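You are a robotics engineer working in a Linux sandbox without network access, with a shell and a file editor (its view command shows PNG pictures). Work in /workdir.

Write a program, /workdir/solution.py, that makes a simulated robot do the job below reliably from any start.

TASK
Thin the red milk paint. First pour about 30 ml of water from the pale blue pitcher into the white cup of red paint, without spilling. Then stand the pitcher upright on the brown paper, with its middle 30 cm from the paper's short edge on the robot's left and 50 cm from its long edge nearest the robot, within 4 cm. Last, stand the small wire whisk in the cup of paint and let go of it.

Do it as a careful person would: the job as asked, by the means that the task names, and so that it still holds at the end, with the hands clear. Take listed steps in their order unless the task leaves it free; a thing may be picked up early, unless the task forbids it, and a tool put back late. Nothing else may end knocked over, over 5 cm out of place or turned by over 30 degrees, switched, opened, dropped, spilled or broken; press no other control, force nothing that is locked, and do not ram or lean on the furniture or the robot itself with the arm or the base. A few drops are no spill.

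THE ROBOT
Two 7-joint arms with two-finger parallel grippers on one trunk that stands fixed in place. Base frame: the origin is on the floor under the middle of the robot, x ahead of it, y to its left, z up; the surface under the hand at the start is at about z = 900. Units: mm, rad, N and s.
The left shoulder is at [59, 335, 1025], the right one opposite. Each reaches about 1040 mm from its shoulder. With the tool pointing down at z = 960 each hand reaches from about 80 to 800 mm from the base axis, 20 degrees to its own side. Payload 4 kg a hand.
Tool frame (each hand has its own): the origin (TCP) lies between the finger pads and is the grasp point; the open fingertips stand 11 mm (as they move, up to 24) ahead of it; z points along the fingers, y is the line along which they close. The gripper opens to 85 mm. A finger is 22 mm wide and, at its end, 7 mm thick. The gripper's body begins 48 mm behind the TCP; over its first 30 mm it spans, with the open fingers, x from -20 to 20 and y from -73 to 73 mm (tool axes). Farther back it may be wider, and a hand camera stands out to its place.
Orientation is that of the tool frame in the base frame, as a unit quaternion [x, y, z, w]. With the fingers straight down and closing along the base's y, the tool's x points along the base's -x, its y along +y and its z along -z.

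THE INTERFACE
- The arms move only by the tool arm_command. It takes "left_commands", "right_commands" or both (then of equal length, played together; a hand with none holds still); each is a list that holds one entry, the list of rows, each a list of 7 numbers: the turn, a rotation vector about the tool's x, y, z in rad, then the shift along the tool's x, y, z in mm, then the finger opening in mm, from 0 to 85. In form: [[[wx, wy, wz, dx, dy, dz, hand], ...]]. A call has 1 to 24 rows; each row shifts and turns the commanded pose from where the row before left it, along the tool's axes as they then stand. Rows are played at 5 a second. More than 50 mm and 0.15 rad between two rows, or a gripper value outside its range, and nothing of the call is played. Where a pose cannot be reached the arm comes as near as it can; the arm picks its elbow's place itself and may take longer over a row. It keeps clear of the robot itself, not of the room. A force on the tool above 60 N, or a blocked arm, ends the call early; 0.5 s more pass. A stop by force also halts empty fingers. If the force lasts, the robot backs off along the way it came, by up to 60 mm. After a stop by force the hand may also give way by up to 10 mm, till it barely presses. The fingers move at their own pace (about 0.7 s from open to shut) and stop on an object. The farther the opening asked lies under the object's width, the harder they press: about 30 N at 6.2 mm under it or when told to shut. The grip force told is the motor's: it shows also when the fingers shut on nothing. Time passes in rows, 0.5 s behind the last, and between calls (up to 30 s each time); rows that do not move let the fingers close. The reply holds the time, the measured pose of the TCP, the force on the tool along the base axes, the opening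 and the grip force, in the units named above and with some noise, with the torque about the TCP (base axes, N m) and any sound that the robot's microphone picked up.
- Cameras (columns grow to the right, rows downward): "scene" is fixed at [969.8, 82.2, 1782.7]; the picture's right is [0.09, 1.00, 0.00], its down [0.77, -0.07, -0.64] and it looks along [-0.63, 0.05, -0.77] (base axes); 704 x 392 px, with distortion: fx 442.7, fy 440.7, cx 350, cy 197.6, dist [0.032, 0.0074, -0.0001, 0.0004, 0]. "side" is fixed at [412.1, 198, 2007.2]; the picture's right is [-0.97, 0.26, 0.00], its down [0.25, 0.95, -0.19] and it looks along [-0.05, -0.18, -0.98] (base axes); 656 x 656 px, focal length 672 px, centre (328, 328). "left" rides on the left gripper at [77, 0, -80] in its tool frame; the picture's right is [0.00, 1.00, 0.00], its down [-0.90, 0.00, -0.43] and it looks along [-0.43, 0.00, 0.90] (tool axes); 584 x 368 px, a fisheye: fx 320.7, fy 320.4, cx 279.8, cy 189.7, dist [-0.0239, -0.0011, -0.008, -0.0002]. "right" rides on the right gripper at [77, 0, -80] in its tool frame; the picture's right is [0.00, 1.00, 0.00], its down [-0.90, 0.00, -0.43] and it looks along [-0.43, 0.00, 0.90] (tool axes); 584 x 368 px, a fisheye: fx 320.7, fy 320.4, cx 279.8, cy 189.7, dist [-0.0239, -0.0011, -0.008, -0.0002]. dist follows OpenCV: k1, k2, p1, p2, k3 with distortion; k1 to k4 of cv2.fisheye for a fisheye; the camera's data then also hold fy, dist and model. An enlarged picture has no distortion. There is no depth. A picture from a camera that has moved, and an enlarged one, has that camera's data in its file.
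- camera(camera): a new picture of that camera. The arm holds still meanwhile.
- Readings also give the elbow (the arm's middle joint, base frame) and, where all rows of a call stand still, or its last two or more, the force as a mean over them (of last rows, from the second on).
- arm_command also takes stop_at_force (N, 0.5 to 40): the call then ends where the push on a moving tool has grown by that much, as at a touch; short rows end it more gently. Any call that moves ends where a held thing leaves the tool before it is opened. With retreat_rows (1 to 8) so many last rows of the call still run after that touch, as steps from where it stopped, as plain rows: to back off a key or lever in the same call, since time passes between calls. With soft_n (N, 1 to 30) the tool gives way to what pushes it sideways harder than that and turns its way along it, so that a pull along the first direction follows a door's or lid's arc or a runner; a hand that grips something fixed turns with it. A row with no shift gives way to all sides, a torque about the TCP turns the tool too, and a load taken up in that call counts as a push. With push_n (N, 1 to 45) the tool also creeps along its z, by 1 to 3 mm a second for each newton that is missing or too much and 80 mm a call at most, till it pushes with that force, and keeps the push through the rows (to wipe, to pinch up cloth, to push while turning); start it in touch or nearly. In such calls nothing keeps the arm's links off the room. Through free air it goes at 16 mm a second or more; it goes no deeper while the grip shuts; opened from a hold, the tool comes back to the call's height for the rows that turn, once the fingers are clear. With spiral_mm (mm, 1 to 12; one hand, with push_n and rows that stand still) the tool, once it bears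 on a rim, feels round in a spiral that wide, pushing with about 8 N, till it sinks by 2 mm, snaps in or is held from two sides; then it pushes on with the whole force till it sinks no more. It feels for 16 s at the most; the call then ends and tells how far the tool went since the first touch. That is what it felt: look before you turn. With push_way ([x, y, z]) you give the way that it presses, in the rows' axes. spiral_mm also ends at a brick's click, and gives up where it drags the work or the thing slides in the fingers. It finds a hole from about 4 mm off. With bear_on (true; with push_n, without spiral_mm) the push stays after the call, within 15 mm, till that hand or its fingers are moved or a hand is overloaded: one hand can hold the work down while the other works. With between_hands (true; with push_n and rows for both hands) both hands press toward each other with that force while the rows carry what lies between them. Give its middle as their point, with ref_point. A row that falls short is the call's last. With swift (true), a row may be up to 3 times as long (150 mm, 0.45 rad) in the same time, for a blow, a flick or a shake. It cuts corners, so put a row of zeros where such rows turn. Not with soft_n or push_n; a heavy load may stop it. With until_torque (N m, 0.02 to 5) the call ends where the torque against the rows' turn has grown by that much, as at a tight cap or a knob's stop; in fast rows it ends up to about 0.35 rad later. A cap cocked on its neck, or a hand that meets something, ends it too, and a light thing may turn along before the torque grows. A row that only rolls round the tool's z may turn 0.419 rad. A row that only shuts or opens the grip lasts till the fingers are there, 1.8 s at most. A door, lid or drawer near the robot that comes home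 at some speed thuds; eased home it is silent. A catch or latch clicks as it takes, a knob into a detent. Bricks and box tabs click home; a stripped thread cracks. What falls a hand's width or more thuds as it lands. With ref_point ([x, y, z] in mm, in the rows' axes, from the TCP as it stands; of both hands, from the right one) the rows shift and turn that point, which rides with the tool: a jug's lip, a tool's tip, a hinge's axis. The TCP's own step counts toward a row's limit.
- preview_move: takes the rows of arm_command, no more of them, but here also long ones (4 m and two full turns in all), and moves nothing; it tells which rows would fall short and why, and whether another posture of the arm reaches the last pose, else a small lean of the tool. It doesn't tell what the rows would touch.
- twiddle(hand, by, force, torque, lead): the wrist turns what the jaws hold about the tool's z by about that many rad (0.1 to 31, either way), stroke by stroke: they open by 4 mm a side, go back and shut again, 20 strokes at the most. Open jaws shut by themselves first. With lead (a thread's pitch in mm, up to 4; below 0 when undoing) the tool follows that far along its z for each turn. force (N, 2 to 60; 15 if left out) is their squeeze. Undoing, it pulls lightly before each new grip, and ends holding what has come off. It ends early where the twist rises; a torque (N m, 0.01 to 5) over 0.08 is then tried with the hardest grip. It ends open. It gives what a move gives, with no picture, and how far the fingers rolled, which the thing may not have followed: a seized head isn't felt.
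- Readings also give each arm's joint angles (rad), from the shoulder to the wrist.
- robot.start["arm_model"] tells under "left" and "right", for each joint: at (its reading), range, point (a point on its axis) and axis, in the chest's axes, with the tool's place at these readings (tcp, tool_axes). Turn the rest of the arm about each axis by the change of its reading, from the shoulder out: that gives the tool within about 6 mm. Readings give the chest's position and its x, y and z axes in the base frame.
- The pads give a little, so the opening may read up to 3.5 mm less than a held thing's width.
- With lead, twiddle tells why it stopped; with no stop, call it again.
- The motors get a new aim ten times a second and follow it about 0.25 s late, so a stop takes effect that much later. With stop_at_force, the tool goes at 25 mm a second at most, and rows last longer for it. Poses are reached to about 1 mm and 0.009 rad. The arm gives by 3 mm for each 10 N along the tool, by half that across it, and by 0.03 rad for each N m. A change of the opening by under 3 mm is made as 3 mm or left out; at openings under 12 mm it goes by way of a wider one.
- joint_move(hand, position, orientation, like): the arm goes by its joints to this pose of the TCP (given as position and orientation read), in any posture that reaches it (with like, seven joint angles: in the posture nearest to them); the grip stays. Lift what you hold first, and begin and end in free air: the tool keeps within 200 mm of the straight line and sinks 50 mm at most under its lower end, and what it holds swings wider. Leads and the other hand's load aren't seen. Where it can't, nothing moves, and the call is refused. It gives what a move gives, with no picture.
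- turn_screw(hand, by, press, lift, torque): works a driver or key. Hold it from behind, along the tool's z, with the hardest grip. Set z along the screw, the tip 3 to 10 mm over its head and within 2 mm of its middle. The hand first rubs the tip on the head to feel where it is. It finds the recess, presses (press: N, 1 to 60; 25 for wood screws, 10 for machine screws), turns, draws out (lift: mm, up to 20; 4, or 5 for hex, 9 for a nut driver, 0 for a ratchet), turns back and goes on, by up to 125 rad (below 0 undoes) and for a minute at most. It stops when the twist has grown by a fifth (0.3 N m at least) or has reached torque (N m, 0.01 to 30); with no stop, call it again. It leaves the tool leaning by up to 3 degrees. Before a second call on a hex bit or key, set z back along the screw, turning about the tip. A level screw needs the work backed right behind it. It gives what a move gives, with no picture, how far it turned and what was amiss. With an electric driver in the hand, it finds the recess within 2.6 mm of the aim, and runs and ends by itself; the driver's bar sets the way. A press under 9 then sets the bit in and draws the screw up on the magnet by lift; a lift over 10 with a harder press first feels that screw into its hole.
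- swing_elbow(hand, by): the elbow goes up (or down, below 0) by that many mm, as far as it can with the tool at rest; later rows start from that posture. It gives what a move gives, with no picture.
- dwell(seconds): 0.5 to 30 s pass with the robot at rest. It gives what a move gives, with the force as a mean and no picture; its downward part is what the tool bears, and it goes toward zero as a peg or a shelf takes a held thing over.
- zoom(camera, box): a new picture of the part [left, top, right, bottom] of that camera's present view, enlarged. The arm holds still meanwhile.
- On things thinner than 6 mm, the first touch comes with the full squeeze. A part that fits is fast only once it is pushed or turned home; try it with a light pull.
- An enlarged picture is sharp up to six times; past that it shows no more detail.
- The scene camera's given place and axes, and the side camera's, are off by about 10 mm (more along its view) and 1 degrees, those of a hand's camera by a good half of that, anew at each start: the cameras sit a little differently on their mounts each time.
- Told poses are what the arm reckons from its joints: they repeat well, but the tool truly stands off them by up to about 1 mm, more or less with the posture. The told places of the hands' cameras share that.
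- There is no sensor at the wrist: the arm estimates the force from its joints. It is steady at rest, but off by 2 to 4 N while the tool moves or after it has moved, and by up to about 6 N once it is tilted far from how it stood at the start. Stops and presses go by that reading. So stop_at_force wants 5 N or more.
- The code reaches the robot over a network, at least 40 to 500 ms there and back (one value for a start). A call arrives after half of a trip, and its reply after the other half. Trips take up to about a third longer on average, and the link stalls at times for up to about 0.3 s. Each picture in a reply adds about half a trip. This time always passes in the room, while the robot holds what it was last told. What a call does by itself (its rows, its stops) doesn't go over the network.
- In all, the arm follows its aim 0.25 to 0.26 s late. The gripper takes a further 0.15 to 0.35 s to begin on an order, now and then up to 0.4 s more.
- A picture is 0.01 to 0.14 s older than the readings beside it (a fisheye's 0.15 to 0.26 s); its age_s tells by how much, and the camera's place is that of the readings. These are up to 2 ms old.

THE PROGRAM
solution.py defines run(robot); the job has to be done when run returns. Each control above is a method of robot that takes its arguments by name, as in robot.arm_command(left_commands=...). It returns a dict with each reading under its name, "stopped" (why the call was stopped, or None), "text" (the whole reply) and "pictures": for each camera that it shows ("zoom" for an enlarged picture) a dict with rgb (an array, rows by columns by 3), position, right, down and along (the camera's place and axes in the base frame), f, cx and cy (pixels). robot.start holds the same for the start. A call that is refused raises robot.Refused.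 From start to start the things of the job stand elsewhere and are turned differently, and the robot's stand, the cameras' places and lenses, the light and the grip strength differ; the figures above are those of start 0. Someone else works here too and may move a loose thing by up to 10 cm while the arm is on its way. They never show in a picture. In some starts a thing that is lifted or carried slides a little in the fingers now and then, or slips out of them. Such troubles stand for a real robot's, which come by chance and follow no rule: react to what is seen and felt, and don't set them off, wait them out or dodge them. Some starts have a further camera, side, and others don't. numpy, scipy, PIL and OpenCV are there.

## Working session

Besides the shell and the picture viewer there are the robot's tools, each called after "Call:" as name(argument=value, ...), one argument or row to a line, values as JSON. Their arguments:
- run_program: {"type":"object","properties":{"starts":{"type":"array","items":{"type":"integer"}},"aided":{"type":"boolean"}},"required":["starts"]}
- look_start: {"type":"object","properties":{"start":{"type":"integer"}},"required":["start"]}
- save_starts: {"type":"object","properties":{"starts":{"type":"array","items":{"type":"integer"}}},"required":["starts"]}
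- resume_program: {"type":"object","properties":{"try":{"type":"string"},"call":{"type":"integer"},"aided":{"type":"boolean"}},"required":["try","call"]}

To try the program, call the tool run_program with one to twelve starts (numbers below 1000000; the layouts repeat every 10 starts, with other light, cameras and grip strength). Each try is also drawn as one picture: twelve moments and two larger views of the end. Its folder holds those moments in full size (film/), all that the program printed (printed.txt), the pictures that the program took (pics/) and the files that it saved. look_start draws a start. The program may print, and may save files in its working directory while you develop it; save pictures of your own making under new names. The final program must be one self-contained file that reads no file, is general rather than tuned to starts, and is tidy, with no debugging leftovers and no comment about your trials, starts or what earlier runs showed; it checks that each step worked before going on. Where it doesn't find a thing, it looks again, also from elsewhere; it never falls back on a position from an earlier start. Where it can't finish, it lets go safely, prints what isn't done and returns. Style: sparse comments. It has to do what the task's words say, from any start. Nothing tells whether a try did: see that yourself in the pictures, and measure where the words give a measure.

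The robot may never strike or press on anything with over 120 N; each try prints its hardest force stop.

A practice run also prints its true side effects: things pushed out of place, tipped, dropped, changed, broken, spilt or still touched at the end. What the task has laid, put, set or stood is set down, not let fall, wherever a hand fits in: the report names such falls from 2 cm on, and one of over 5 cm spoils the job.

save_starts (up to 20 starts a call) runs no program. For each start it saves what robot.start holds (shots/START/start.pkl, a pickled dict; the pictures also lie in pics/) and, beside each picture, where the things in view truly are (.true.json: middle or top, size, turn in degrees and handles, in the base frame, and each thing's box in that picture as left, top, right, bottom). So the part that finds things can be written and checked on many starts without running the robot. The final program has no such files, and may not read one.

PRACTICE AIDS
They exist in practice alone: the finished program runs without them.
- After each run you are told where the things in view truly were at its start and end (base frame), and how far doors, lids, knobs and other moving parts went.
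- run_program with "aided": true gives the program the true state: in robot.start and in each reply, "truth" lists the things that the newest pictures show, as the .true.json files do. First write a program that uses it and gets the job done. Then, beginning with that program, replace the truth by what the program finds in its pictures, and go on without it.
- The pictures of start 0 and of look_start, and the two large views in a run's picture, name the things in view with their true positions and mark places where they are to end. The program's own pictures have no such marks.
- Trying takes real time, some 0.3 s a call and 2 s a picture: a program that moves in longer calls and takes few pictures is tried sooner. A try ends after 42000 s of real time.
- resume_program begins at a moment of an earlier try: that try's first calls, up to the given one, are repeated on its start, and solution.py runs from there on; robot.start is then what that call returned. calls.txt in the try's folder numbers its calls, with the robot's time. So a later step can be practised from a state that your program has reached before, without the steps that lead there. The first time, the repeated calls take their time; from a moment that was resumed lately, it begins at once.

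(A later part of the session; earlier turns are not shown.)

```bash
cd /workdir; wc -l src/*.py; cat src/e_job.py
```

```text
  309 src/a_base.py
   92 src/b_view.py
   70 src/c1_calib.py
  157 src/c2_colour.py
  160 src/c3_find.py
  258 src/d_plan.py
  521 src/e_job.py
 1567 total


# ---------------------------------------------------------------- the job

# Where the hand cameras go to see the table: hand, camera place, point looked at, roll in degrees.
STATIONS = [("right", (400, -40, 1300), (380, -170), 110), ("right", (300, -200, 1350), (280, -170), 130),
            ("right", (370, -200, 1360), (420, -160), 180), ("right", (400, -400, 1310), (400, -200), -110),
            ("right", (430, -620, 1250), (450, -380), -110),
            ("left", (420, 450, 1310), (480, 270), 110), ("left", (400, 230, 1360), (520, 230), 180),
            ("left", (400, 70, 1300), (480, 260), -110), ("left", (300, 400, 1350), (450, 400), 180)]
ASIDE = np.array([-90, 150, 0])
PRESS_N = 30.0
ML_PER_MM = 7.1
ML_UNSEEN = 3.0  # a stirred surface reads this much too low


class Gauge:
    """Tells by the liquid's edge on the cup's far wall how much has come into the cup."""

    def __init__(self, body, hand, cup, bearing):
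        self.body, self.hand, self.cup = body, hand, cup
        self.facing = bearing + np.pi + rad(np.arange(-45, 46, 9.0))
        wall = place_of(cup) + 48 * heading(self.facing)
        self.box = body.look(hand).box_round(np.r_[wall + 22 * UP, wall + 64 * UP], 15)
        view = body.zoom(hand, self.box)
        rough = np.median(paint_levels(view, cup, self.facing, np.full(len(wall), 22.0), 40))
        self.base = paint_levels(view, cup, self.facing, np.full(len(wall), rough - 5), 10)
        if np.median(np.abs(self.base - rough)) > 1.5:
            raise Again("the paint's level is not to be seen")
        self.readings = [(body.now["time"] - 1, 0.0)]

    def read(self):
        """Millilitres added, and millilitres a second."""
        rise = paint_levels(self.body.zoom(self.hand, self.box), self.cup, self.facing, self.base - 4, 15) - self.base
        now, added = self.body.now["time"], max(np.median(rise) * ML_PER_MM, -ML_UNSEEN)
        then, earlier = [reading for reading in self.readings if reading[0] < now - 0.9][-1]
        self.readings.append((now, added))
        return added, np.clip((added - earlier) / (now - then), 0, 10)


class Job:
    def __init__(self, robot):
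        self.body = Body(robot)
        self.fixed = Room(180.0)
        self.at, self.stand = {}, None
        self.worker, self.holder = HANDS
        self.held = self.taken = self.grip = self.width = self.tilt = self.hold = self.unloaded = None
        self.poured, self.misses = 0.0, collections.Counter()

    # ------------------------------------------------------------ getting about

    def room(self, hand, *left_out):
        """What this hand has to keep off; without a hand, neither arm is in it."""
        room = self.fixed.beside(self.body.frame, np.full(len(self.body.frame), 48))
        if hand:
            room = room.beside(self.body.balls(other(hand)), BALL_RADII)
        for name in self.at.keys() - {self.held, *left_out}:
            room = room.including(name, self.at[name])
        return room

    def travel(self, hand, ways):
        """Goes by the joints to the entry posture of the best way that can be got to; gives that way, or None."""
        body, arm, room = self.body, self.body.arms[hand], self.room(hand)
        t = np.linspace(0, 1, 10)[:, None, None]
        ways = Ways(ways, cost=ways.cost + 0.04 * norm(ways.entry - body.joints(hand))).best(8)
        for k, goal in enumerate(ways.entry):
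            start = body.joints(hand)
            vias = (start + goal) / 2 + arm.rng.normal(size=(80, 7)) * np.linspace(0, 0.7, 80)[:, None]
            vias = np.clip(vias, arm.low + 0.1, arm.high - 0.1)
            balls = arm.balls(np.r_[start + t * (vias - start), vias + t * (goal - vias)].reshape(-1, 7))
            gaps = np.minimum(arm.own_gap(balls), room.gap(balls[:, 3:], BALL_RADII[3:]) - 10).reshape(20, -1)
            need = np.minimum(30, np.minimum(gaps[0, 0] + 6 * np.arange(20), gaps[-1, 0] + 6 * np.arange(20)[::-1]) - 3)
            clear = np.flatnonzero((gaps >= need[:, None]).all(0))
            if len(clear):
                via = vias[clear[0]]
                if clear[0] == 0 and body.jump(hand, goal) or all(
                        body.jump(hand, q) for q in ((start + via) / 2, via, (via + goal) / 2, goal)):
                    return ways(k)
        return None

    def visit(self, hand, poses):
        arm = self.body.arms[hand]
        q, _ = arm.postures(poses, self.body.joints(hand), max(8, 72 // len(poses)))
        return self.travel(hand, Ways(entry=q, ease=ease_of(arm, q, self.room(hand), 85), cost=np.zeros(len(q)))) is not None

    def rest(self, hand):
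        place = [300, 1.25 * self.body.arms[hand].shoulder[1], TABLE + 340]
        return self.visit(hand, pose(place, about("z", rad(np.arange(0, 360, 45.0))) @ about("y", np.pi)))

    def move(self, hand, waypoints, step, **options):
        stopped = self.body.follow(hand, waypoints, step, **options)
        self.check_grip()
        if stopped:
            raise Again(f"the {hand} arm stopped: {stopped}")

    def withdraw(self, hand, by):
        tool = self.body.tool(hand) @ pose([0, 0, -by])
        self.body.follow(hand, [tool, shifted(tool, 40 * UP)], 12)

    # ------------------------------------------------------------ looking

    def look_from(self, hand, eye, target, rolls):
        poses = camera_poses(np.array(eye, float), np.r_[target[:2], TABLE], rad(rolls))
        return [self.body.look(hand)] if self.visit(hand, poses) else []

    def look_over_table(self, hands, shift=(0, 0, 0)):
        views = []
        for hand in hands:
            self.body.set_fingers(hand, 0)
            for _, eye, target, roll in (station for station in STATIONS if station[0] == hand):
                views += self.look_from(hand, np.add(eye, shift), target, roll + np.array([-12, 0, 12]))
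            self.rest(hand)
        return views

    def survey(self):
        views = []
        for shift in ((0, 0, 0), (70, 40, -20), (-50, -50, 30)):
            views += self.look_over_table(HANDS, shift)
            calibrate(views, self.body.mount_error)
            found = {name: find(views) for name, find in FIND.items()}
            self.at, self.stand = {name: T for name, T in found.items() if T is not None}, find_stand(views)
            if len(self.at) == len(found) and self.stand is not None:
                break
        missing = [name for name in ("pitcher", "cup") if name not in self.at] + ["paper"] * (self.stand is None)
        if missing:
            raise Trouble("did not find the " + ", the ".join(missing))
        self.fixed = Room(height_map(views, self.at))
        if place_of(self.at["pitcher"])[1] < place_of(self.at["cup"])[1]:
            self.holder, self.worker = HANDS

    def search(self, hand, name, near):
        """Looks for a thing round a place, and then over the whole table."""
        shoulder = self.body.arms[hand].shoulder * [1, 1, 0]
        out = (near - shoulder) * [1, 1, 0]
        eyes = shoulder + min(norm(out), 440) * heading(np.arctan2(out[1], out[0]) + np.array([-0.3, 0, 0.3])) + (TABLE + 400) * UP
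        self.body.set_fingers(hand, 0)
        views = [view for eye in eyes for view in self.look_from(hand, eye, near, np.arange(0, 360, 30.0))]
        T = FIND[name](views) if views else None
        if T is None:
            T = FIND[name](self.look_over_table([h for h in HANDS if self.hold is None or h != self.holder]))
        if T is None:
            raise Trouble(f"did not find the {name}")
        self.at[name] = T

    def confirm(self, hand, name):
        """A last look before a touch; small errors are taken up, and a thing that has been moved is sought anew."""
        before = self.at[name]
        T = REFIND[name]([self.body.look(hand)], before)
        if T is None or norm(place_of(T) - place_of(before)) > 12:
            self.withdraw(hand, 40)
            self.body.shift(hand, 50 * UP, 20)
            self.search(hand, name, place_of(before))
            raise Again(f"the {name} was not where it had been seen")
        self.at[name] = T

    # ------------------------------------------------------------ holding the cup

    def rated_holds(self, jug):
        """Ways to hold the cup, rated by the room they leave for pouring from this pitcher and for the whisk."""
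        body, cup, arm, holder = self.body, self.at["cup"], self.body.arms[self.worker], self.body.arms[self.holder]
        near = body.joints(self.worker)
        if self.hold is None:
            ways = holds(holder, body.joints(self.holder), cup, self.room(None, "cup", "pitcher").including("pitcher", jug))
        else:
            ways = Ways(q=body.joints(self.holder)[None], bearing=self.hold.bearing[None], ease=np.ones(1), cost=np.zeros(1))
        room = self.room(None, "pitcher")
        options = pours(arm, grasps(arm, near, "pitcher", jug, room), jug, cup, self.room(None, "pitcher", "cup"))
        options = options.best(200, np.c_[options.index, wrap(options.yaw) * 8, options.postures[:, -1, [2, 4]] > 0])
        ways = leaving_room(ways, holder, arm, "pitcher", options)
        return self.rated_for_whisk(ways).best(8)

    def rated_for_whisk(self, ways):
        if "whisk" not in self.at:
            return ways
        arm, room = self.body.arms[self.worker], self.room(None, "pitcher", "whisk")
        options = dips(arm, grasps(arm, self.body.joints(self.worker), "whisk", self.at["whisk"], room), self.at["whisk"], self.at["cup"], room)
        options = options.best(150, np.c_[options.index, options.handle * 8, options.roll * 2])
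        return leaving_room(ways, self.body.arms[self.holder], arm, "whisk", options)

    def hold_cup(self, ways):
        """The light cup is held down by its rim while things go into it."""
        body, hand = self.body, self.holder
        if body.opening(hand) < 80:
            body.set_fingers(hand, 85)
        way = self.travel(hand, ways)
        if way is None:
            raise Again("found no way to the cup")
        self.move(hand, [way.ready], 25)
        self.confirm(hand, "cup")
        self.move(hand, [shifted(pressing(self.at["cup"], way.bearing, way.pitch), 24 * UP)], 15)
        self.confirm(hand, "cup")
        self.hold = way
        self.move(hand, [shifted(pressing(self.at["cup"], way.bearing, way.pitch), 5 * UP)], 6)
        body.wait(0.5)
        self.unloaded = body.force(hand)[2]
        self.press()

    def press(self):
        for _ in range(22):
            if self.body.force(self.holder)[2] - self.unloaded > PRESS_N - 2:
                return self.body.bear_down(self.holder, PRESS_N + self.unloaded)
            self.body.shift(self.holder, -1.5 * UP, 2)
        self.free_cup()
        self.search(self.holder, "cup", place_of(self.at["cup"]))
        raise Again("did not feel the cup")

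    def keep_pressing(self):
        if self.body.force(self.holder)[2] - self.unloaded < PRESS_N - 6:
            self.press()

    def free_cup(self):
        if self.hold is not None:
            bearing, self.hold = self.hold.bearing, None
            self.body.shift(self.holder, 14 * UP, 3)
            tool = self.body.tool(self.holder)
            self.body.follow(self.holder, [shifted(tool, 8 * UP + 45 * heading(bearing)), shifted(tool, 90 * UP + 70 * heading(bearing))], 10)

    # ------------------------------------------------------------ taking and carrying

    def grasps_of(self, name):
        hand = self.worker
        if self.held == name:
            return Ways(index=np.zeros(1), q=self.body.joints(hand)[None], grip=self.grip[None], ease=np.ones(1), cost=np.zeros(1))
        return grasps(self.body.arms[hand], self.body.joints(hand), name, self.at[name], self.room(hand, name), self.misses[name])

    def pose_of(self, name):
        return self.body.tool(self.worker) @ inv(self.grip) if self.held == name else self.at[name]

    def planned(self, name, plan, relay=True):
        """Takes the thing, if it is not yet in the hand, in a way that suits the plan; gives the best way on from there."""
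        if self.held != name:
            ways = plan(self.grasps_of(name), self.at[name])
            for _ in range(2):
                if ways.top < 0.4:
                    ways = max(ways, plan(self.grasps_of(name), self.at[name]), key=lambda ways: ways.top)
            aside = self.spare_spot(self.stand + ASIDE)
            if name == "pitcher" and relay and ways.top < -1 and norm(place_of(self.at[name]) - aside) > 60:
                self.put_jug(self.planned(name, self.placing_at(aside), False))
                raise Again("the pitcher had to be moved first")
            self.take(name, ways.best(20, ways.entry * 3))
        ways = plan(self.grasps_of(name), self.pose_of(name))
        if ways.top < -1:
            self.put_back()
            raise Again(f"found no way on with the {name}")
        return ways.best(1)(0)

    def take(self, name, ways):
        body, hand, sizes = self.body, self.worker, GRIPS[name]
        way = self.travel(hand, ways)
        if way is None:
            raise Again(f"found no way to the {name}")
        body.set_fingers(hand, sizes.open)
        for back in (sizes.back, 50):
            self.move(hand, [self.at[name] @ way.grip @ pose([0, 0, -back])], 20)
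            self.confirm(hand, name)
        goal = self.at[name] @ way.grip
        body.follow(hand, [goal], 5, stop_at_force=9)
        if norm(place_of(body.tool(hand)) - place_of(goal)) < 6:
            body.set_fingers(hand, sizes.held + 12)
            body.set_fingers(hand, 0)
            self.held = name
            self.grip = self.taken = inv(self.at[name]) @ body.tool(hand)
            self.width = body.opening(hand)
            self.move(hand, [shifted(body.tool(hand), 22 * UP)], 5)
        if self.held is None:
            self.misses[name] += 1
            self.lost(name, place_of(self.at[name]))
        if name == "pitcher":
            self.level_jug()

    def check_grip(self):
        if self.held and abs(self.body.opening(self.worker) - GRIPS[self.held].held) > 0.15 * GRIPS[self.held].held + 3:
            self.lost(self.held, place_of(self.pose_of(self.held)))

    def lost(self, name, near):
        """Lets what the hand has missed or lost come to rest, and looks for it."""
        self.held = None
        self.at[name] = pose(np.r_[near[:2], place_of(self.at[name])[2]], axes_of(self.at[name]))
        self.body.wait(1)
        self.body.set_fingers(self.worker, GRIPS[name].open)
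        self.withdraw(self.worker, 80)
        self.body.wait(4)
        self.search(self.worker, name, near)
        raise Again(f"the {name} is not in the hand")

    def see_grip(self):
        """Finds how the pitcher hangs in the fingers: most likely as it was taken, else as it was last, or swung."""
        view, tool = self.body.look(self.worker), self.body.tool(self.worker)
        guesses = [(self.taken, 0.4, 0.0)] + [(self.grip @ pose(R=about("y", swing)), 1.0, 0.06 + 0.4 * abs(swing))
                                              for swing in rad([0, -10, 10, -20, 20])]
        best = 0.68
        for grip, looseness, doubt in guesses:
            shape = [carry(inv(grip), part) for part in JUG]
            T, share = fit_shape([view], "blue", shape, tool, looseness * np.array([5, 2, 6, 0.06, 0.15, 0.06]))
            if share - doubt > best:
                best, self.grip = share - doubt, grip @ inv(T) @ tool

    def mind_grip(self, strictly=True):
        """A pitcher that has slid in the fingers is set down, to be taken anew; unless strictly, only if it can be at once."""
        slide = inv(self.taken) @ self.grip
        slid = norm(place_of(slide)) > 10 or norm(rotvec(axes_of(slide))) > rad(11) or self.width - self.body.opening(self.worker) > 2.5
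        if slid and (strictly or self.place_below() is not None):
            self.put_back(soon=True)
            raise Again("the pitcher slid in the fingers")

    def place_below(self):
        """Where the pitcher in the hand can be stood at once, or None."""
        T, now = self.at["pitcher"], self.pose_of("pitcher")
        if norm(place_of(now) - place_of(T)) < 50 and norm(turn_between(now, T)) < 0.5:
            return T
        below = np.r_[carry(now, JUG_CENTRE[None])[0, :2], TABLE]
        spot = self.spare_spot(below, np.inf)
        return pose(spot, about("z", angles_of(now)[0])) if norm(spot - below) < 50 else None

    def level_jug(self):
        self.see_grip()
        self.mind_grip()
        self.move(self.worker, [shifted(self.at["pitcher"], CARRY_HEIGHT * UP) @ self.grip], 6, turn=0.04)

    def carry_jug(self, route, strictly):
        """In stages, with a look at the grip after each."""
        for stage in np.array_split(route, 3):
            self.move(self.worker, stage @ self.grip, 22, turn=0.08, ease=True)
            self.see_grip()
            self.mind_grip(strictly)

    def set_down(self, T):
        """Lowers what is held till the table takes it, and lets go."""
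        body, hand, name = self.body, self.worker, self.held
        self.move(hand, [shifted(T, 8 * UP) @ self.grip], 6, turn=0.04)
        body.follow(hand, [shifted(T, -14 * UP) @ self.grip], 2, stop_at_force=8)
        self.held, self.at[name] = None, T
        body.set_fingers(hand, GRIPS[name].held + 10)
        body.set_fingers(hand, GRIPS[name].open)

    def leave_jug(self, T):
        self.set_down(T)
        self.body.follow(self.worker, [self.body.tool(self.worker) @ pose([0, 0, -70])], 10)
        self.confirm(self.worker, "pitcher")
        self.withdraw(self.worker, 10)

    def put_jug(self, way):
        self.carry_jug(way.path[1:-1], strictly=False)
        self.leave_jug(way.path[-1])

    def placing_at(self, spot):
        return lambda ways, jug: placings(self.body.arms[self.worker], ways, jug, spot, self.room(self.worker, "pitcher"))

    def spare_spot(self, near, within=570):
        """A free place on the paper for the pitcher, not too far from the shoulder."""
        spots = self.stand + np.stack(combinations(np.arange(-380, 121, 20.0), np.arange(-500, 221, 20.0), 0), -1)
        free = self.room(self.worker, "pitcher").gap(spots[:, None] + 110 * UP, np.zeros(1)) > 108
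        reach = norm((spots - self.body.arms[self.worker].shoulder)[:, :2])
        return spots[(norm(spots - near) + 1e3 * ~free + 3 * np.maximum(reach - within, 0)).argmin()]

    def put_back(self, soon=False):
        if self.held is None:
            return
        T, now = self.at[self.held], self.pose_of(self.held)
        if self.held == "pitcher":
            below = self.place_below()
            if below is T or soon and below is not None:
                return self.leave_jug(below)
            near, aside = self.spare_spot(place_of(now)), self.spare_spot(self.stand + ASIDE)
            for spot in [near] * soon + [aside, place_of(T), near]:
                ways = self.placing_at(spot)(self.grasps_of("pitcher"), now).best(1)
                if len(ways.ease):
                    return self.put_jug(ways(0))
        self.move(self.worker, [shifted(self.body.tool(self.worker), 70 * UP), shifted(T, 90 * UP) @ self.grip], 15, turn=0.06)
        self.set_down(T)
        self.withdraw(self.worker, 80)

    def turn_jug(self, merit):
        """Stands the pitcher another way round, if that makes for a much better pour."""
        plan = self.placing_at(self.spare_spot(self.stand + ASIDE))
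        ways = plan(self.grasps_of("pitcher"), self.at["pitcher"])
        ends = ways.best(7, wrap(angles_of(ways.path[:, -1])[0]) / rad(60))
        merits = [self.rated_holds(T).top + 0.3 * own for T, own in zip(ends.path[:, -1], ends.merit)]
        if max(merits, default=-9) > merit + 0.35:
            yaw = angles_of(ends.path[np.argmax(merits), -1])[0]

            def turned(ways, jug):
                ways = plan(ways, jug)
                return ways(np.abs(wrap(angles_of(ways.path[:, -1])[0] - yaw)) < rad(10))

            self.put_jug(self.planned("pitcher", turned))
            return True
        return False

    # ------------------------------------------------------------ the three steps

    def pour(self):
        body, arm = self.body, self.body.arms[self.worker]
        if self.held is None:
            ways = self.rated_holds(self.at["pitcher"])
            if ways.top < -0.05 and self.turn_jug(ways.top):
                ways = self.rated_holds(self.at["pitcher"])
            if self.hold is None:
                if body.tool(self.worker)[2, 3] < TABLE + 300:
                    self.rest(self.worker)
                self.hold_cup(ways)
        way = self.planned("pitcher", lambda ways, jug: pours(arm, ways, jug, self.at["cup"], self.room(self.worker, "pitcher", "cup")))
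        self.carry_jug(way.path[1:1 - len(TILTS)], strictly=True)
        self.keep_pressing()
        self.meter(way.yaw)

    def tip(self, yaw, tilt, speed):
        path = pouring(self.at["cup"], yaw, np.linspace(self.tilt, tilt, 5)) @ self.grip
        self.tilt = tilt
        self.move(self.worker, path[1:], 15, turn=speed, start=path[0])

    def meter(self, yaw):
        """Lets water run, tips back and reads the level, till enough is in."""
        self.tilt, brink, before = FIRST_TILT, DRY_TILT, self.poured
        self.move(self.worker, [pouring(self.at["cup"], yaw, self.tilt) @ self.grip], 5, turn=0.02)
        gauge = Gauge(self.body, self.holder, self.at["cup"], self.hold.bearing)
        try:
            while self.poured < POUR_ML - 7:
                self.tip(yaw, brink, 0.03)
                self.trickle(yaw, gauge, before)
                brink = self.tilt - rad(1)
                self.tip(yaw, brink - rad(12), 0.06)
                self.body.wait(1.5)
                self.poured = before + gauge.read()[0] + ML_UNSEEN
        finally:
            if self.held:
                self.tip(yaw, FIRST_TILT, 0.04)

    def trickle(self, yaw, gauge, before):
        """Tilts on whenever too little runs, till what is in and what will come before the stop make the measure."""
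        tipped = self.body.now["time"]
        while True:
            asked = self.body.now["time"]
            added, flow = gauge.read()
            now, self.poured = self.body.now["time"], before + added + ML_UNSEEN
            missing = POUR_ML - self.poured - flow * (0.6 + 1.5 * (now - asked))
            if missing <= 0:
                return
            if added < 4 or flow < 2.5 and now > tipped + 1:
                if self.tilt > MOST_TILT + rad(12):
                    raise Trouble("the pitcher gives no more water")
                self.tip(yaw, self.tilt + rad(np.clip(missing / 12, 0.5, 1.5)), 0.03)
                tipped = self.body.now["time"]

    def stand_jug(self):
        inward = unit((self.body.arms[self.worker].shoulder - self.stand) * [1, 1, 0])

        def plan(ways, jug):
            first = self.placing_at(self.stand + 8 * inward)(ways, jug)
            return first if first.top > 0.1 else self.placing_at(self.stand + 20 * inward)(ways, jug)

        def off():
            return self.held or norm(carry(self.at["pitcher"], JUG_MIDDLE[None])[0] - self.stand) > 28

        if off():
            self.put_jug(self.planned("pitcher", plan))
        if off():
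            raise Again("the pitcher stands off its place")

    def stand_whisk(self):
        body, hand, arm = self.body, self.worker, self.body.arms[self.worker]
        if "whisk" not in self.at:
            self.search(hand, "whisk", place_of(self.at["cup"]))

        def plan(ways, whisk):
            ways = dips(arm, ways, whisk, self.at["cup"], self.room(hand, "whisk"))
            return ways(handle_clears(ways.handle, self.hold.bearing))

        if self.held is None and (self.hold is None or plan(self.grasps_of("whisk"), self.at["whisk"]).top < -1):
            self.free_cup()
            self.rest(hand)
            self.hold_cup(self.rated_for_whisk(holds(body.arms[self.holder], body.joints(self.holder), self.at["cup"], self.room(None, "cup"))))
        way = self.planned("whisk", plan)
        self.move(hand, way.path[:-2] @ self.grip, 22)
        self.keep_pressing()
        self.move(hand, way.path[-2:] @ self.grip, 9, turn=0.03)
        self.held = None
        del self.at["whisk"]
        body.set_fingers(hand, 25)
        body.follow(hand, [body.tool(hand) @ pose([0, 0, -40])], 12)
        self.free_cup()
        self.withdraw(hand, 30)
        body.set_fingers(hand, 70)
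        _, share = fit_shape([body.look(hand)], "red", WHISK_HANDLE, way.path[-1], [8, 12, 8, 0, 0.15, 0.15])
        if share < 0.3:
            self.search(hand, "whisk", place_of(self.at["cup"]))
            raise Again("the whisk did not stay in the cup")

    def clear_off(self):
        self.put_back()
        self.rest(self.worker)
        self.free_cup()
        self.rest(self.holder)


def attempt(step, tries=8):
    for left in range(tries - 1, -1, -1):
        try:
            return step()
        except Again as why:
            if not left:
                raise
            print(f"Trying again: {why}.")


def run(robot):
    job = Job(robot)
    steps = {"find the things": job.survey, "pour the water": job.pour,
             "stand the pitcher on its place": job.stand_jug, "stand the whisk in the cup": job.stand_whisk}
    try:
        for name, step in list(steps.items()):
            attempt(step)
            del steps[name]
    except Exception as why:
        print(f"Stopped: {why}. Not done: {'; '.join(steps)}.")
    try:
        attempt(job.clear_off, 2)
    except Exception as why:
        print(f"Could not clear the hands: {why}.")
    if not steps:
        print(f"Done, with about {job.poured:.0f} ml poured.")
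```

```bash
cd /workdir; cat src/a_base.py src/b_view.py
```

```text
"""Thin the red paint: pour 30 ml from the pitcher, stand the pitcher on the paper, stand the whisk in the cup."""
import collections
import copy

import cv2
import numpy as np
from scipy import ndimage, optimize, spatial

UP = np.array([0.0, 0.0, 1.0])
TABLE = 900.0
POUR_ML = 30.0
FROM_LEFT, FROM_NEAR = 300.0, 500.0
UNSURVEYED_HEIGHT = 80.0
HANDS = ("left", "right")
rad = np.radians


class Trouble(Exception):
    """A step cannot be done."""


class Again(Trouble):
    """Things are not as planned; the step is to be planned anew."""


# ---------------------------------------------------------------- geometry (poses are 4 x 4, also stacked)

def unit(v):
    v = np.asarray(v, float)
    return v / (np.linalg.norm(v, axis=-1, keepdims=True) + 1e-12)


def norm(v):
    return np.linalg.norm(v, axis=-1)


def wrap(angle):
    return (angle + np.pi) % (2 * np.pi) - np.pi


def heading(angle):
    angle = np.asarray(angle, float)
    return np.stack([np.cos(angle), np.sin(angle), 0 * angle], -1)


def skew(v):
    x, y, z = np.moveaxis(v, -1, 0)
    o = 0 * x
    return np.stack([o, -z, y, z, o, -x, -y, x, o], -1).reshape(v.shape[:-1] + (3, 3))


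def rotation(w):
    w = np.asarray(w, float)
    angle, k = norm(w)[..., None, None], skew(unit(w))
    return np.eye(3) + np.sin(angle) * k + (1 - np.cos(angle)) * k @ k


def rotvec(R):
    v = np.stack([R[..., 2, 1] - R[..., 1, 2], R[..., 0, 2] - R[..., 2, 0], R[..., 1, 0] - R[..., 0, 1]], -1)
    return unit(v) * np.arctan2(norm(v), np.trace(R, axis1=-2, axis2=-1) - 1)[..., None]


def about(axis, angle):
    return rotation(np.multiply.outer(angle, np.eye(3)["xyz".index(axis)]))


def pose(p=(0, 0, 0), R=np.eye(3)):
    p = np.asarray(p, float)
    T = np.zeros(np.broadcast_shapes(p.shape[:-1], R.shape[:-2]) + (4, 4))
    T[..., :3, :3], T[..., :3, 3], T[..., 3, 3] = R, p, 1
    return T


def place_of(T):
    return T[..., :3, 3]


def axes_of(T):
    return T[..., :3, :3]


def shifted(T, by):
    return pose(place_of(T) + by, axes_of(T))


def carry(T, points):
    return points @ np.swapaxes(axes_of(T), -1, -2) + place_of(T)[..., None, :]


inv = np.linalg.inv


def turn_between(A, B):
    return rotvec(np.swapaxes(axes_of(A), -1, -2) @ axes_of(B))


def blend(A, B, steps):
    """Poses after A up to B, along a new first axis."""
    t = np.arange(1, steps + 1) / steps
    A, B = np.broadcast_arrays(A, B)
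    return pose(place_of(A) + np.multiply.outer(t, place_of(B) - place_of(A)),
                axes_of(A) @ rotation(np.multiply.outer(t, turn_between(A, B))))


def quaternion(R):
    m = R + R.T - np.trace(R) * np.eye(3)
    v = np.array([R[2, 1] - R[1, 2], R[0, 2] - R[2, 0], R[1, 0] - R[0, 1]])
    return np.linalg.eigh(np.block([[m, v[:, None]], [v, np.trace(R)]]))[1][:, -1]


def from_quaternion(q):
    q = unit(q)
    k = skew(q[:3])
    return np.eye(3) + 2 * q[3] * k + 2 * k @ k


# ---------------------------------------------------------------- the arms

HAND_BALLS = np.array([[0, 4, 4, 13], [0, -4, 4, 13], [0, 10, -22, 15], [0, -10, -22, 15], [0, 24, -62, 22], [0, -24, -62, 22],
                       [0, 0, -105, 42], [0, 0, -155, 46], [77, 0, -85, 26], [58, 22, -178, 28], [58, -22, -178, 28]], float)
HAND_SPREAD = np.outer([0.5, -0.5, 0.5, -0.5, 0.34, -0.34, 0, 0, 0, 0, 0], [0, 1, 0])
LINK_BALLS = [(1, 3, t, 50) for t in np.linspace(0, 1, 7)] + [(3, 5, t, 47) for t in np.linspace(0.2, 1, 5)] \
    + [(5, 6, t, 46) for t in (0.35, 0.7)]
BALL_RADII = np.r_[[b[3] for b in LINK_BALLS], HAND_BALLS[:, 3]]
FINGERS = len(LINK_BALLS) + np.arange(4)
TRUNK_RADIUS = 45
CAMERA = pose([77, 0, -80], np.array([[0, 1, 0], unit([-0.9025, 0, -0.4308]), unit([-0.4308, 0, 0.9025])]).T)


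class Arm:
    """Kinematics of one arm, for many postures at once."""

    def __init__(self, start, name):
        model = start["arm_model"][name]
        chest = pose(start["chest position"], np.array(start["chest axes"]).T)
        self.at = np.array(model["at"])
        self.low, self.high = np.array(model["range"]).T
        self.points = carry(chest, np.array(model["point"]))
        self.axes = unit(np.array(model["axis"]) @ axes_of(chest).T)
        self.cross = skew(self.axes)
        self.tool = chest @ pose(model["tcp"], from_quaternion(quaternion(np.array(model["tool_axes"]).T)))
        self.shoulder = self.points[1]
        self.foot = np.linspace(self.shoulder - 180 * UP, self.shoulder, 4)
        self.rng = np.random.default_rng(0)

    def forward(self, q):
        d = (q - self.at)[..., None, None]
        turns = np.eye(3) + np.sin(d) * self.cross + (1 - np.cos(d)) * (self.cross @ self.cross)
        R, t = np.tile(np.eye(3), (len(q), 1, 1)), np.zeros((len(q), 3))
        points, axes = np.empty((2, len(q), 7, 3))
        for i in range(7):
            points[:, i], axes[:, i] = R @ self.points[i] + t, R @ self.axes[i]
            R = R @ turns[:, i]
            t = points[:, i] - R @ self.points[i]
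        return pose(t, R) @ self.tool, points, axes

    def solve(self, goal, q, rounds, margin=0.0):
        """Least joint change from q to each goal; also tells which goals were reached."""
        for i in range(rounds + 1):
            T, points, axes = self.forward(q)
            miss = np.c_[(place_of(goal) - place_of(T)) / 300, rotvec(axes_of(goal) @ np.swapaxes(axes_of(T), 1, 2))]
            if i == rounds:
                return q, norm(miss) < 0.008
            miss *= np.minimum(1, 0.5 / (norm(miss) + 1e-9))[:, None]
            J = np.concatenate([np.cross(axes, place_of(T)[:, None] - points) / 300, axes], 2)
            push = (J @ miss[..., None])[..., 0]
            J[((q <= self.low + margin) & (push < 0)) | ((q >= self.high - margin) & (push > 0))] = 0
            step = J @ np.linalg.solve(np.swapaxes(J, 1, 2) @ J + 0.001 * np.eye(6), miss[..., None])
            q = np.clip(q + step[..., 0], self.low + margin, self.high - margin)

    def postures(self, goals, near, tries):
        """Different postures that reach the goals, with the index of each one's goal."""
        index = np.repeat(np.arange(len(goals)), tries)
        q = self.rng.uniform([-1.6, -0.3, -1.3, 0.5, -2.8, -1.9, -2.9], [2.2, 1.2, 1.3, 2, 2.8, 1.9, 2.9], (len(index), 7))
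        q[::tries] = near
        q, reached = self.solve(goals[index], q, 25, 0.07)
        return q[reached], index[reached]

    def slack(self, q):
        return np.minimum(q - self.low, self.high - q).min(-1)

    def balls(self, q, opening=85.0):
        T, points, _ = self.forward(q)
        links = np.stack([points[:, a] * (1 - t) + points[:, b] * t for a, b, t, _ in LINK_BALLS], 1)
        return np.concatenate([links, carry(T, HAND_BALLS[:, :3] + opening * HAND_SPREAD)], 1)

    def own_gap(self, balls):
        """Clearance from the trunk, from the arm's own foot and from its upper arm."""
        trunk = norm(balls[..., :2]) - BALL_RADII - TRUNK_RADIUS
        outer, radii = balls[:, 11:], BALL_RADII[11:]
        inner = np.concatenate([np.broadcast_to(self.foot, (len(balls), 4, 3)), balls[:, 1:4]], 1)
        return np.minimum(trunk.min(1), (norm(outer[:, :, None] - inner[:, None]).min(2) - radii - 50).min(1))


def gap_between(balls, radii, others, other_radii):
    gaps = spatial.distance.cdist(others, balls.reshape(-1, 3))
    gaps -= other_radii[:, None]
    return (gaps.min(0).reshape(balls.shape[:-1]) - radii).min(-1)


# ---------------------------------------------------------------- the link to the robot

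class Body:
    def __init__(self, robot):
        self.robot = robot
        self.now = dict(robot.start)
        self.arms = {hand: Arm(robot.start, hand) for hand in HANDS}
        self.asked = {hand: min(85.0, self.now[hand + "_opening"]) for hand in HANDS}
        self.mount_error = {hand: np.zeros(6) for hand in HANDS}
        self.paper_tints = {hand: [] for hand in HANDS}
        self.frame = np.concatenate([np.outer(np.arange(850, 1400, 50), UP)] + [arm.foot for arm in self.arms.values()])

    def call(self, name, **arguments):
        reply = getattr(self.robot, name)(**arguments)
        self.now.update(reply)
        return reply

    def tool(self, hand):
        return pose(self.now[hand + "_position"], from_quaternion(self.now[hand + "_orientation"]))

    def joints(self, hand):
        return np.array(self.now[hand + "_joint angles"])

    def balls(self, hand):
        return self.arms[hand].balls(self.joints(hand)[None], self.opening(hand))[0]

    def opening(self, hand):
        return self.now[hand + "_opening"]

    def force(self, hand):
        return np.array(self.now[hand + "_contact_force"])

    def wait(self, seconds):
        return self.call("dwell", seconds=seconds)

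    def rows(self, hand, start, path):
        steps = inv(np.concatenate([start[None], path[:-1]])) @ path
        return np.c_[rotvec(axes_of(steps)), place_of(steps), np.full(len(path), self.asked[hand])].tolist()

    def follow(self, hand, waypoints, step=35.0, turn=0.1, ease=False, start=None, **options):
        """Runs the tool through the waypoints, reckoned from start if given; tells why it stopped early, or None."""
        start = self.tool(hand) if start is None else start
        path = paced(np.concatenate([start[None], np.reshape(waypoints, (-1, 4, 4))]), step, turn, ease)
        for first in range(0, len(path), 24):
            part = path[first:first + 24]
            reply = self.call("arm_command", **{hand + "_commands": [self.rows(hand, start, part)]}, **options)
            if reply["stopped"]:
                return reply["stopped"]
            start = part[-1]
            miss = inv(start) @ self.tool(hand)
            if norm(place_of(miss)) > 14 or norm(rotvec(axes_of(miss))) > 0.08:
                return "out of reach"
        return None

    def shift(self, hand, by, step, **options):
        return self.follow(hand, [shifted(self.tool(hand), by)], step, **options)

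    def set_fingers(self, hand, opening):
        self.asked[hand] = float(opening)
        self.call("arm_command", **{hand + "_commands": [[[0, 0, 0, 0, 0, 0, float(opening)]] * 2]})

    def bear_down(self, hand, force):
        """The hand goes on pressing down till it is moved."""
        self.call("arm_command", **{hand + "_commands": [[[0, 0, 0, 0, 0, 0, self.asked[hand]]] * 4]},
                  push_n=float(force), push_way=(-UP @ axes_of(self.tool(hand))).tolist(), bear_on=True)

    def jump(self, hand, q):
        """Goes to a posture by the joints; tells whether it got there."""
        goal = self.arms[hand].forward(q[None])[0][0]
        try:
            reply = self.call("joint_move", hand=hand, position=place_of(goal).tolist(),
                              orientation=quaternion(axes_of(goal)).tolist(), like=q.tolist())
        except self.robot.Refused:
            return False
        return not reply["stopped"] and norm(place_of(self.tool(hand)) - place_of(goal)) < 10

    def look(self, camera):
        return self.view(camera, self.call("camera", camera=camera)["pictures"][camera])

    def zoom(self, camera, box):
        return self.view(camera, self.call("zoom", camera=camera, box=[int(v) for v in box])["pictures"]["zoom"])

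    def view(self, camera, picture):
        return View(picture, camera, self.mount_error[camera], self.tool(camera), self.opening(camera), self.paper_tints[camera])


def paced(waypoints, step, turn, ease):
    """Rows of even length along the waypoints, shorter at each call's ends if eased."""
    A, B = waypoints[:-1], waypoints[1:]
    turns = turn_between(A, B)
    lengths = np.maximum(norm(place_of(B) - place_of(A)) / step, norm(turns) / turn) + 1e-9
    marks = np.r_[0, np.cumsum(lengths)]
    count = int(np.ceil(marks[-1]))
    while True:
        k = np.arange(count)
        to_end = np.minimum(np.minimum(k % 24, 23 - k % 24), count - 1 - k)
        weights = np.minimum(1, (to_end + 1) / 4) if ease else np.ones(count)
        if weights.sum() >= marks[-1]:
            break
        count += 1
    at = np.cumsum(weights) / weights.sum() * marks[-1]
    i = np.clip(np.searchsorted(marks, at) - 1, 0, len(A) - 1)
    t = ((at - marks[i]) / lengths[i])[:, None]
    return pose(place_of(A)[i] * (1 - t) + place_of(B)[i] * t, axes_of(A)[i] @ rotation(turns[i] * t))


def other(hand):
    return HANDS[1 - HANDS.index(hand)]


# ---------------------------------------------------------------- pictures

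class View:
    """A picture from a hand's camera, whose pose is corrected by its mount error."""

    def __init__(self, picture, camera, mount_error, tool, opening, paper_tints):
        self.rgb = np.ascontiguousarray(picture["rgb"]).astype(np.float32)
        self.camera, self.mount_error, self.tool, self.opening = camera, mount_error, tool, opening
        self.paper_tints = paper_tints
        self.told = pose(picture["position"], np.array([picture[k] for k in ("right", "down", "along")], float).T)
        self.focal = np.array([picture["f"], picture.get("fy", picture["f"])], float)
        self.centre = np.array([picture["cx"], picture["cy"]], float) - 0.5
        self.model, self.dist = picture.get("model"), picture.get("dist")
        self.size = np.array(self.rgb.shape[1::-1])
        self.cache = {}

    def pose(self, error=None):
        error = self.mount_error if error is None else error
        axes = axes_of(self.tool)
        return pose(place_of(self.told) + axes @ error[:3], rotation(axes @ error[3:]) @ axes_of(self.told))

    @property
    def eye(self):
        return place_of(self.pose())

    def project(self, points):
        T = self.pose()
        local = (points - place_of(T)) @ axes_of(T)
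        xy, z = local[..., :2], local[..., 2:]
        if self.model == "fisheye":
            angle = np.minimum(np.arctan2(norm(xy)[..., None], z), 1.35)
            xy = unit(xy) * angle * np.polyval(np.r_[self.dist[::-1], 1], angle ** 2)
        else:
            xy = xy / np.maximum(z, 1e-3)
            if self.model == "radial":
                k1, k2, _, _, k3 = self.dist
                xy = xy * np.polyval([k3, k2, k1, 1], np.minimum(norm(xy)[..., None] ** 2, 2))
        return xy * self.focal + self.centre

    def rays(self, pixels):
        xy = (np.asarray(pixels, float) - self.centre) / self.focal
        seen = norm(xy)[..., None]
        r = seen
        if self.model:
            terms = np.r_[self.dist[::-1], 1] if self.model == "fisheye" else [self.dist[4], self.dist[1], self.dist[0], 1]
            for _ in range(8):
                r = seen / np.polyval(terms, np.minimum(r ** 2, 2))
        angle = r if self.model == "fisheye" else np.arctan(r)
        return np.concatenate([unit(xy) * np.sin(angle), np.cos(angle)], -1) @ axes_of(self.pose()).T

    def on_plane(self, pixels, height):
        rays = self.rays(pixels)
        return self.eye + rays * (height - self.eye[2]) / np.minimum(rays[..., 2:], -1e-3)

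    def sample(self, image, pixels, outside=0.0):
        flat = np.clip(pixels, -99, 9999).reshape(-1, 2).astype(np.float32)
        padded = np.resize(flat, (len(flat) // 1024 + 1, 1024, 2))
        values = cv2.remap(image, padded, None, cv2.INTER_LINEAR, borderValue=(outside,) * 3)
        return values.reshape((-1,) + image.shape[2:])[:len(flat)].reshape(pixels.shape[:-1] + image.shape[2:])

    @property
    def free(self):
        """1 where the picture is not taken up by the hand's own fingers."""
        if "free" not in self.cache:
            mask = np.ones(self.rgb.shape[:2], np.float32)
            mask[[0, -1]], mask[:, [0, -1]] = 0, 0
            half = self.opening / 2
            boxes = [(15, half - 4, half + 15, -25, 28), (22, half - 6, half + 38, -60, -15), (24, -5, half, -60, -36)]
            for x, y0, y1, z0, z1 in boxes:
                for side in (1, -1):
                    grid = np.meshgrid([-x, 0, x], side * np.linspace(y0, y1, 3), np.linspace(z0, z1, 3))
                    corners = self.project(carry(self.tool, np.stack(grid, -1).reshape(-1, 3)))
                    cv2.fillConvexPoly(mask, cv2.convexHull(np.clip(corners, -4000, 4000).astype(np.int32)), 0)
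            self.cache["free"] = mask
        return self.cache["free"]

    def usable(self, pixels):
        return self.sample(self.free, pixels) > 0.99

    def box_round(self, points, margin=0.0):
        pixels = self.project(points)
        return np.r_[np.maximum(pixels.min(0) - margin, 0), np.minimum(pixels.max(0) + margin, self.size)]


def camera_poses(eye, target, rolls):
    """Tool poses that put the hand's camera at eye, looking at target."""
    along = unit(target - eye)
    right = unit(np.cross(along, [-1.0, 0, 0.3]))
    R = np.stack([right, np.cross(along, right), along], -1)
    return pose(eye, R[..., None, :, :] @ about("z", np.asarray(rolls, float))).reshape(-1, 4, 4) @ inv(CAMERA)
```

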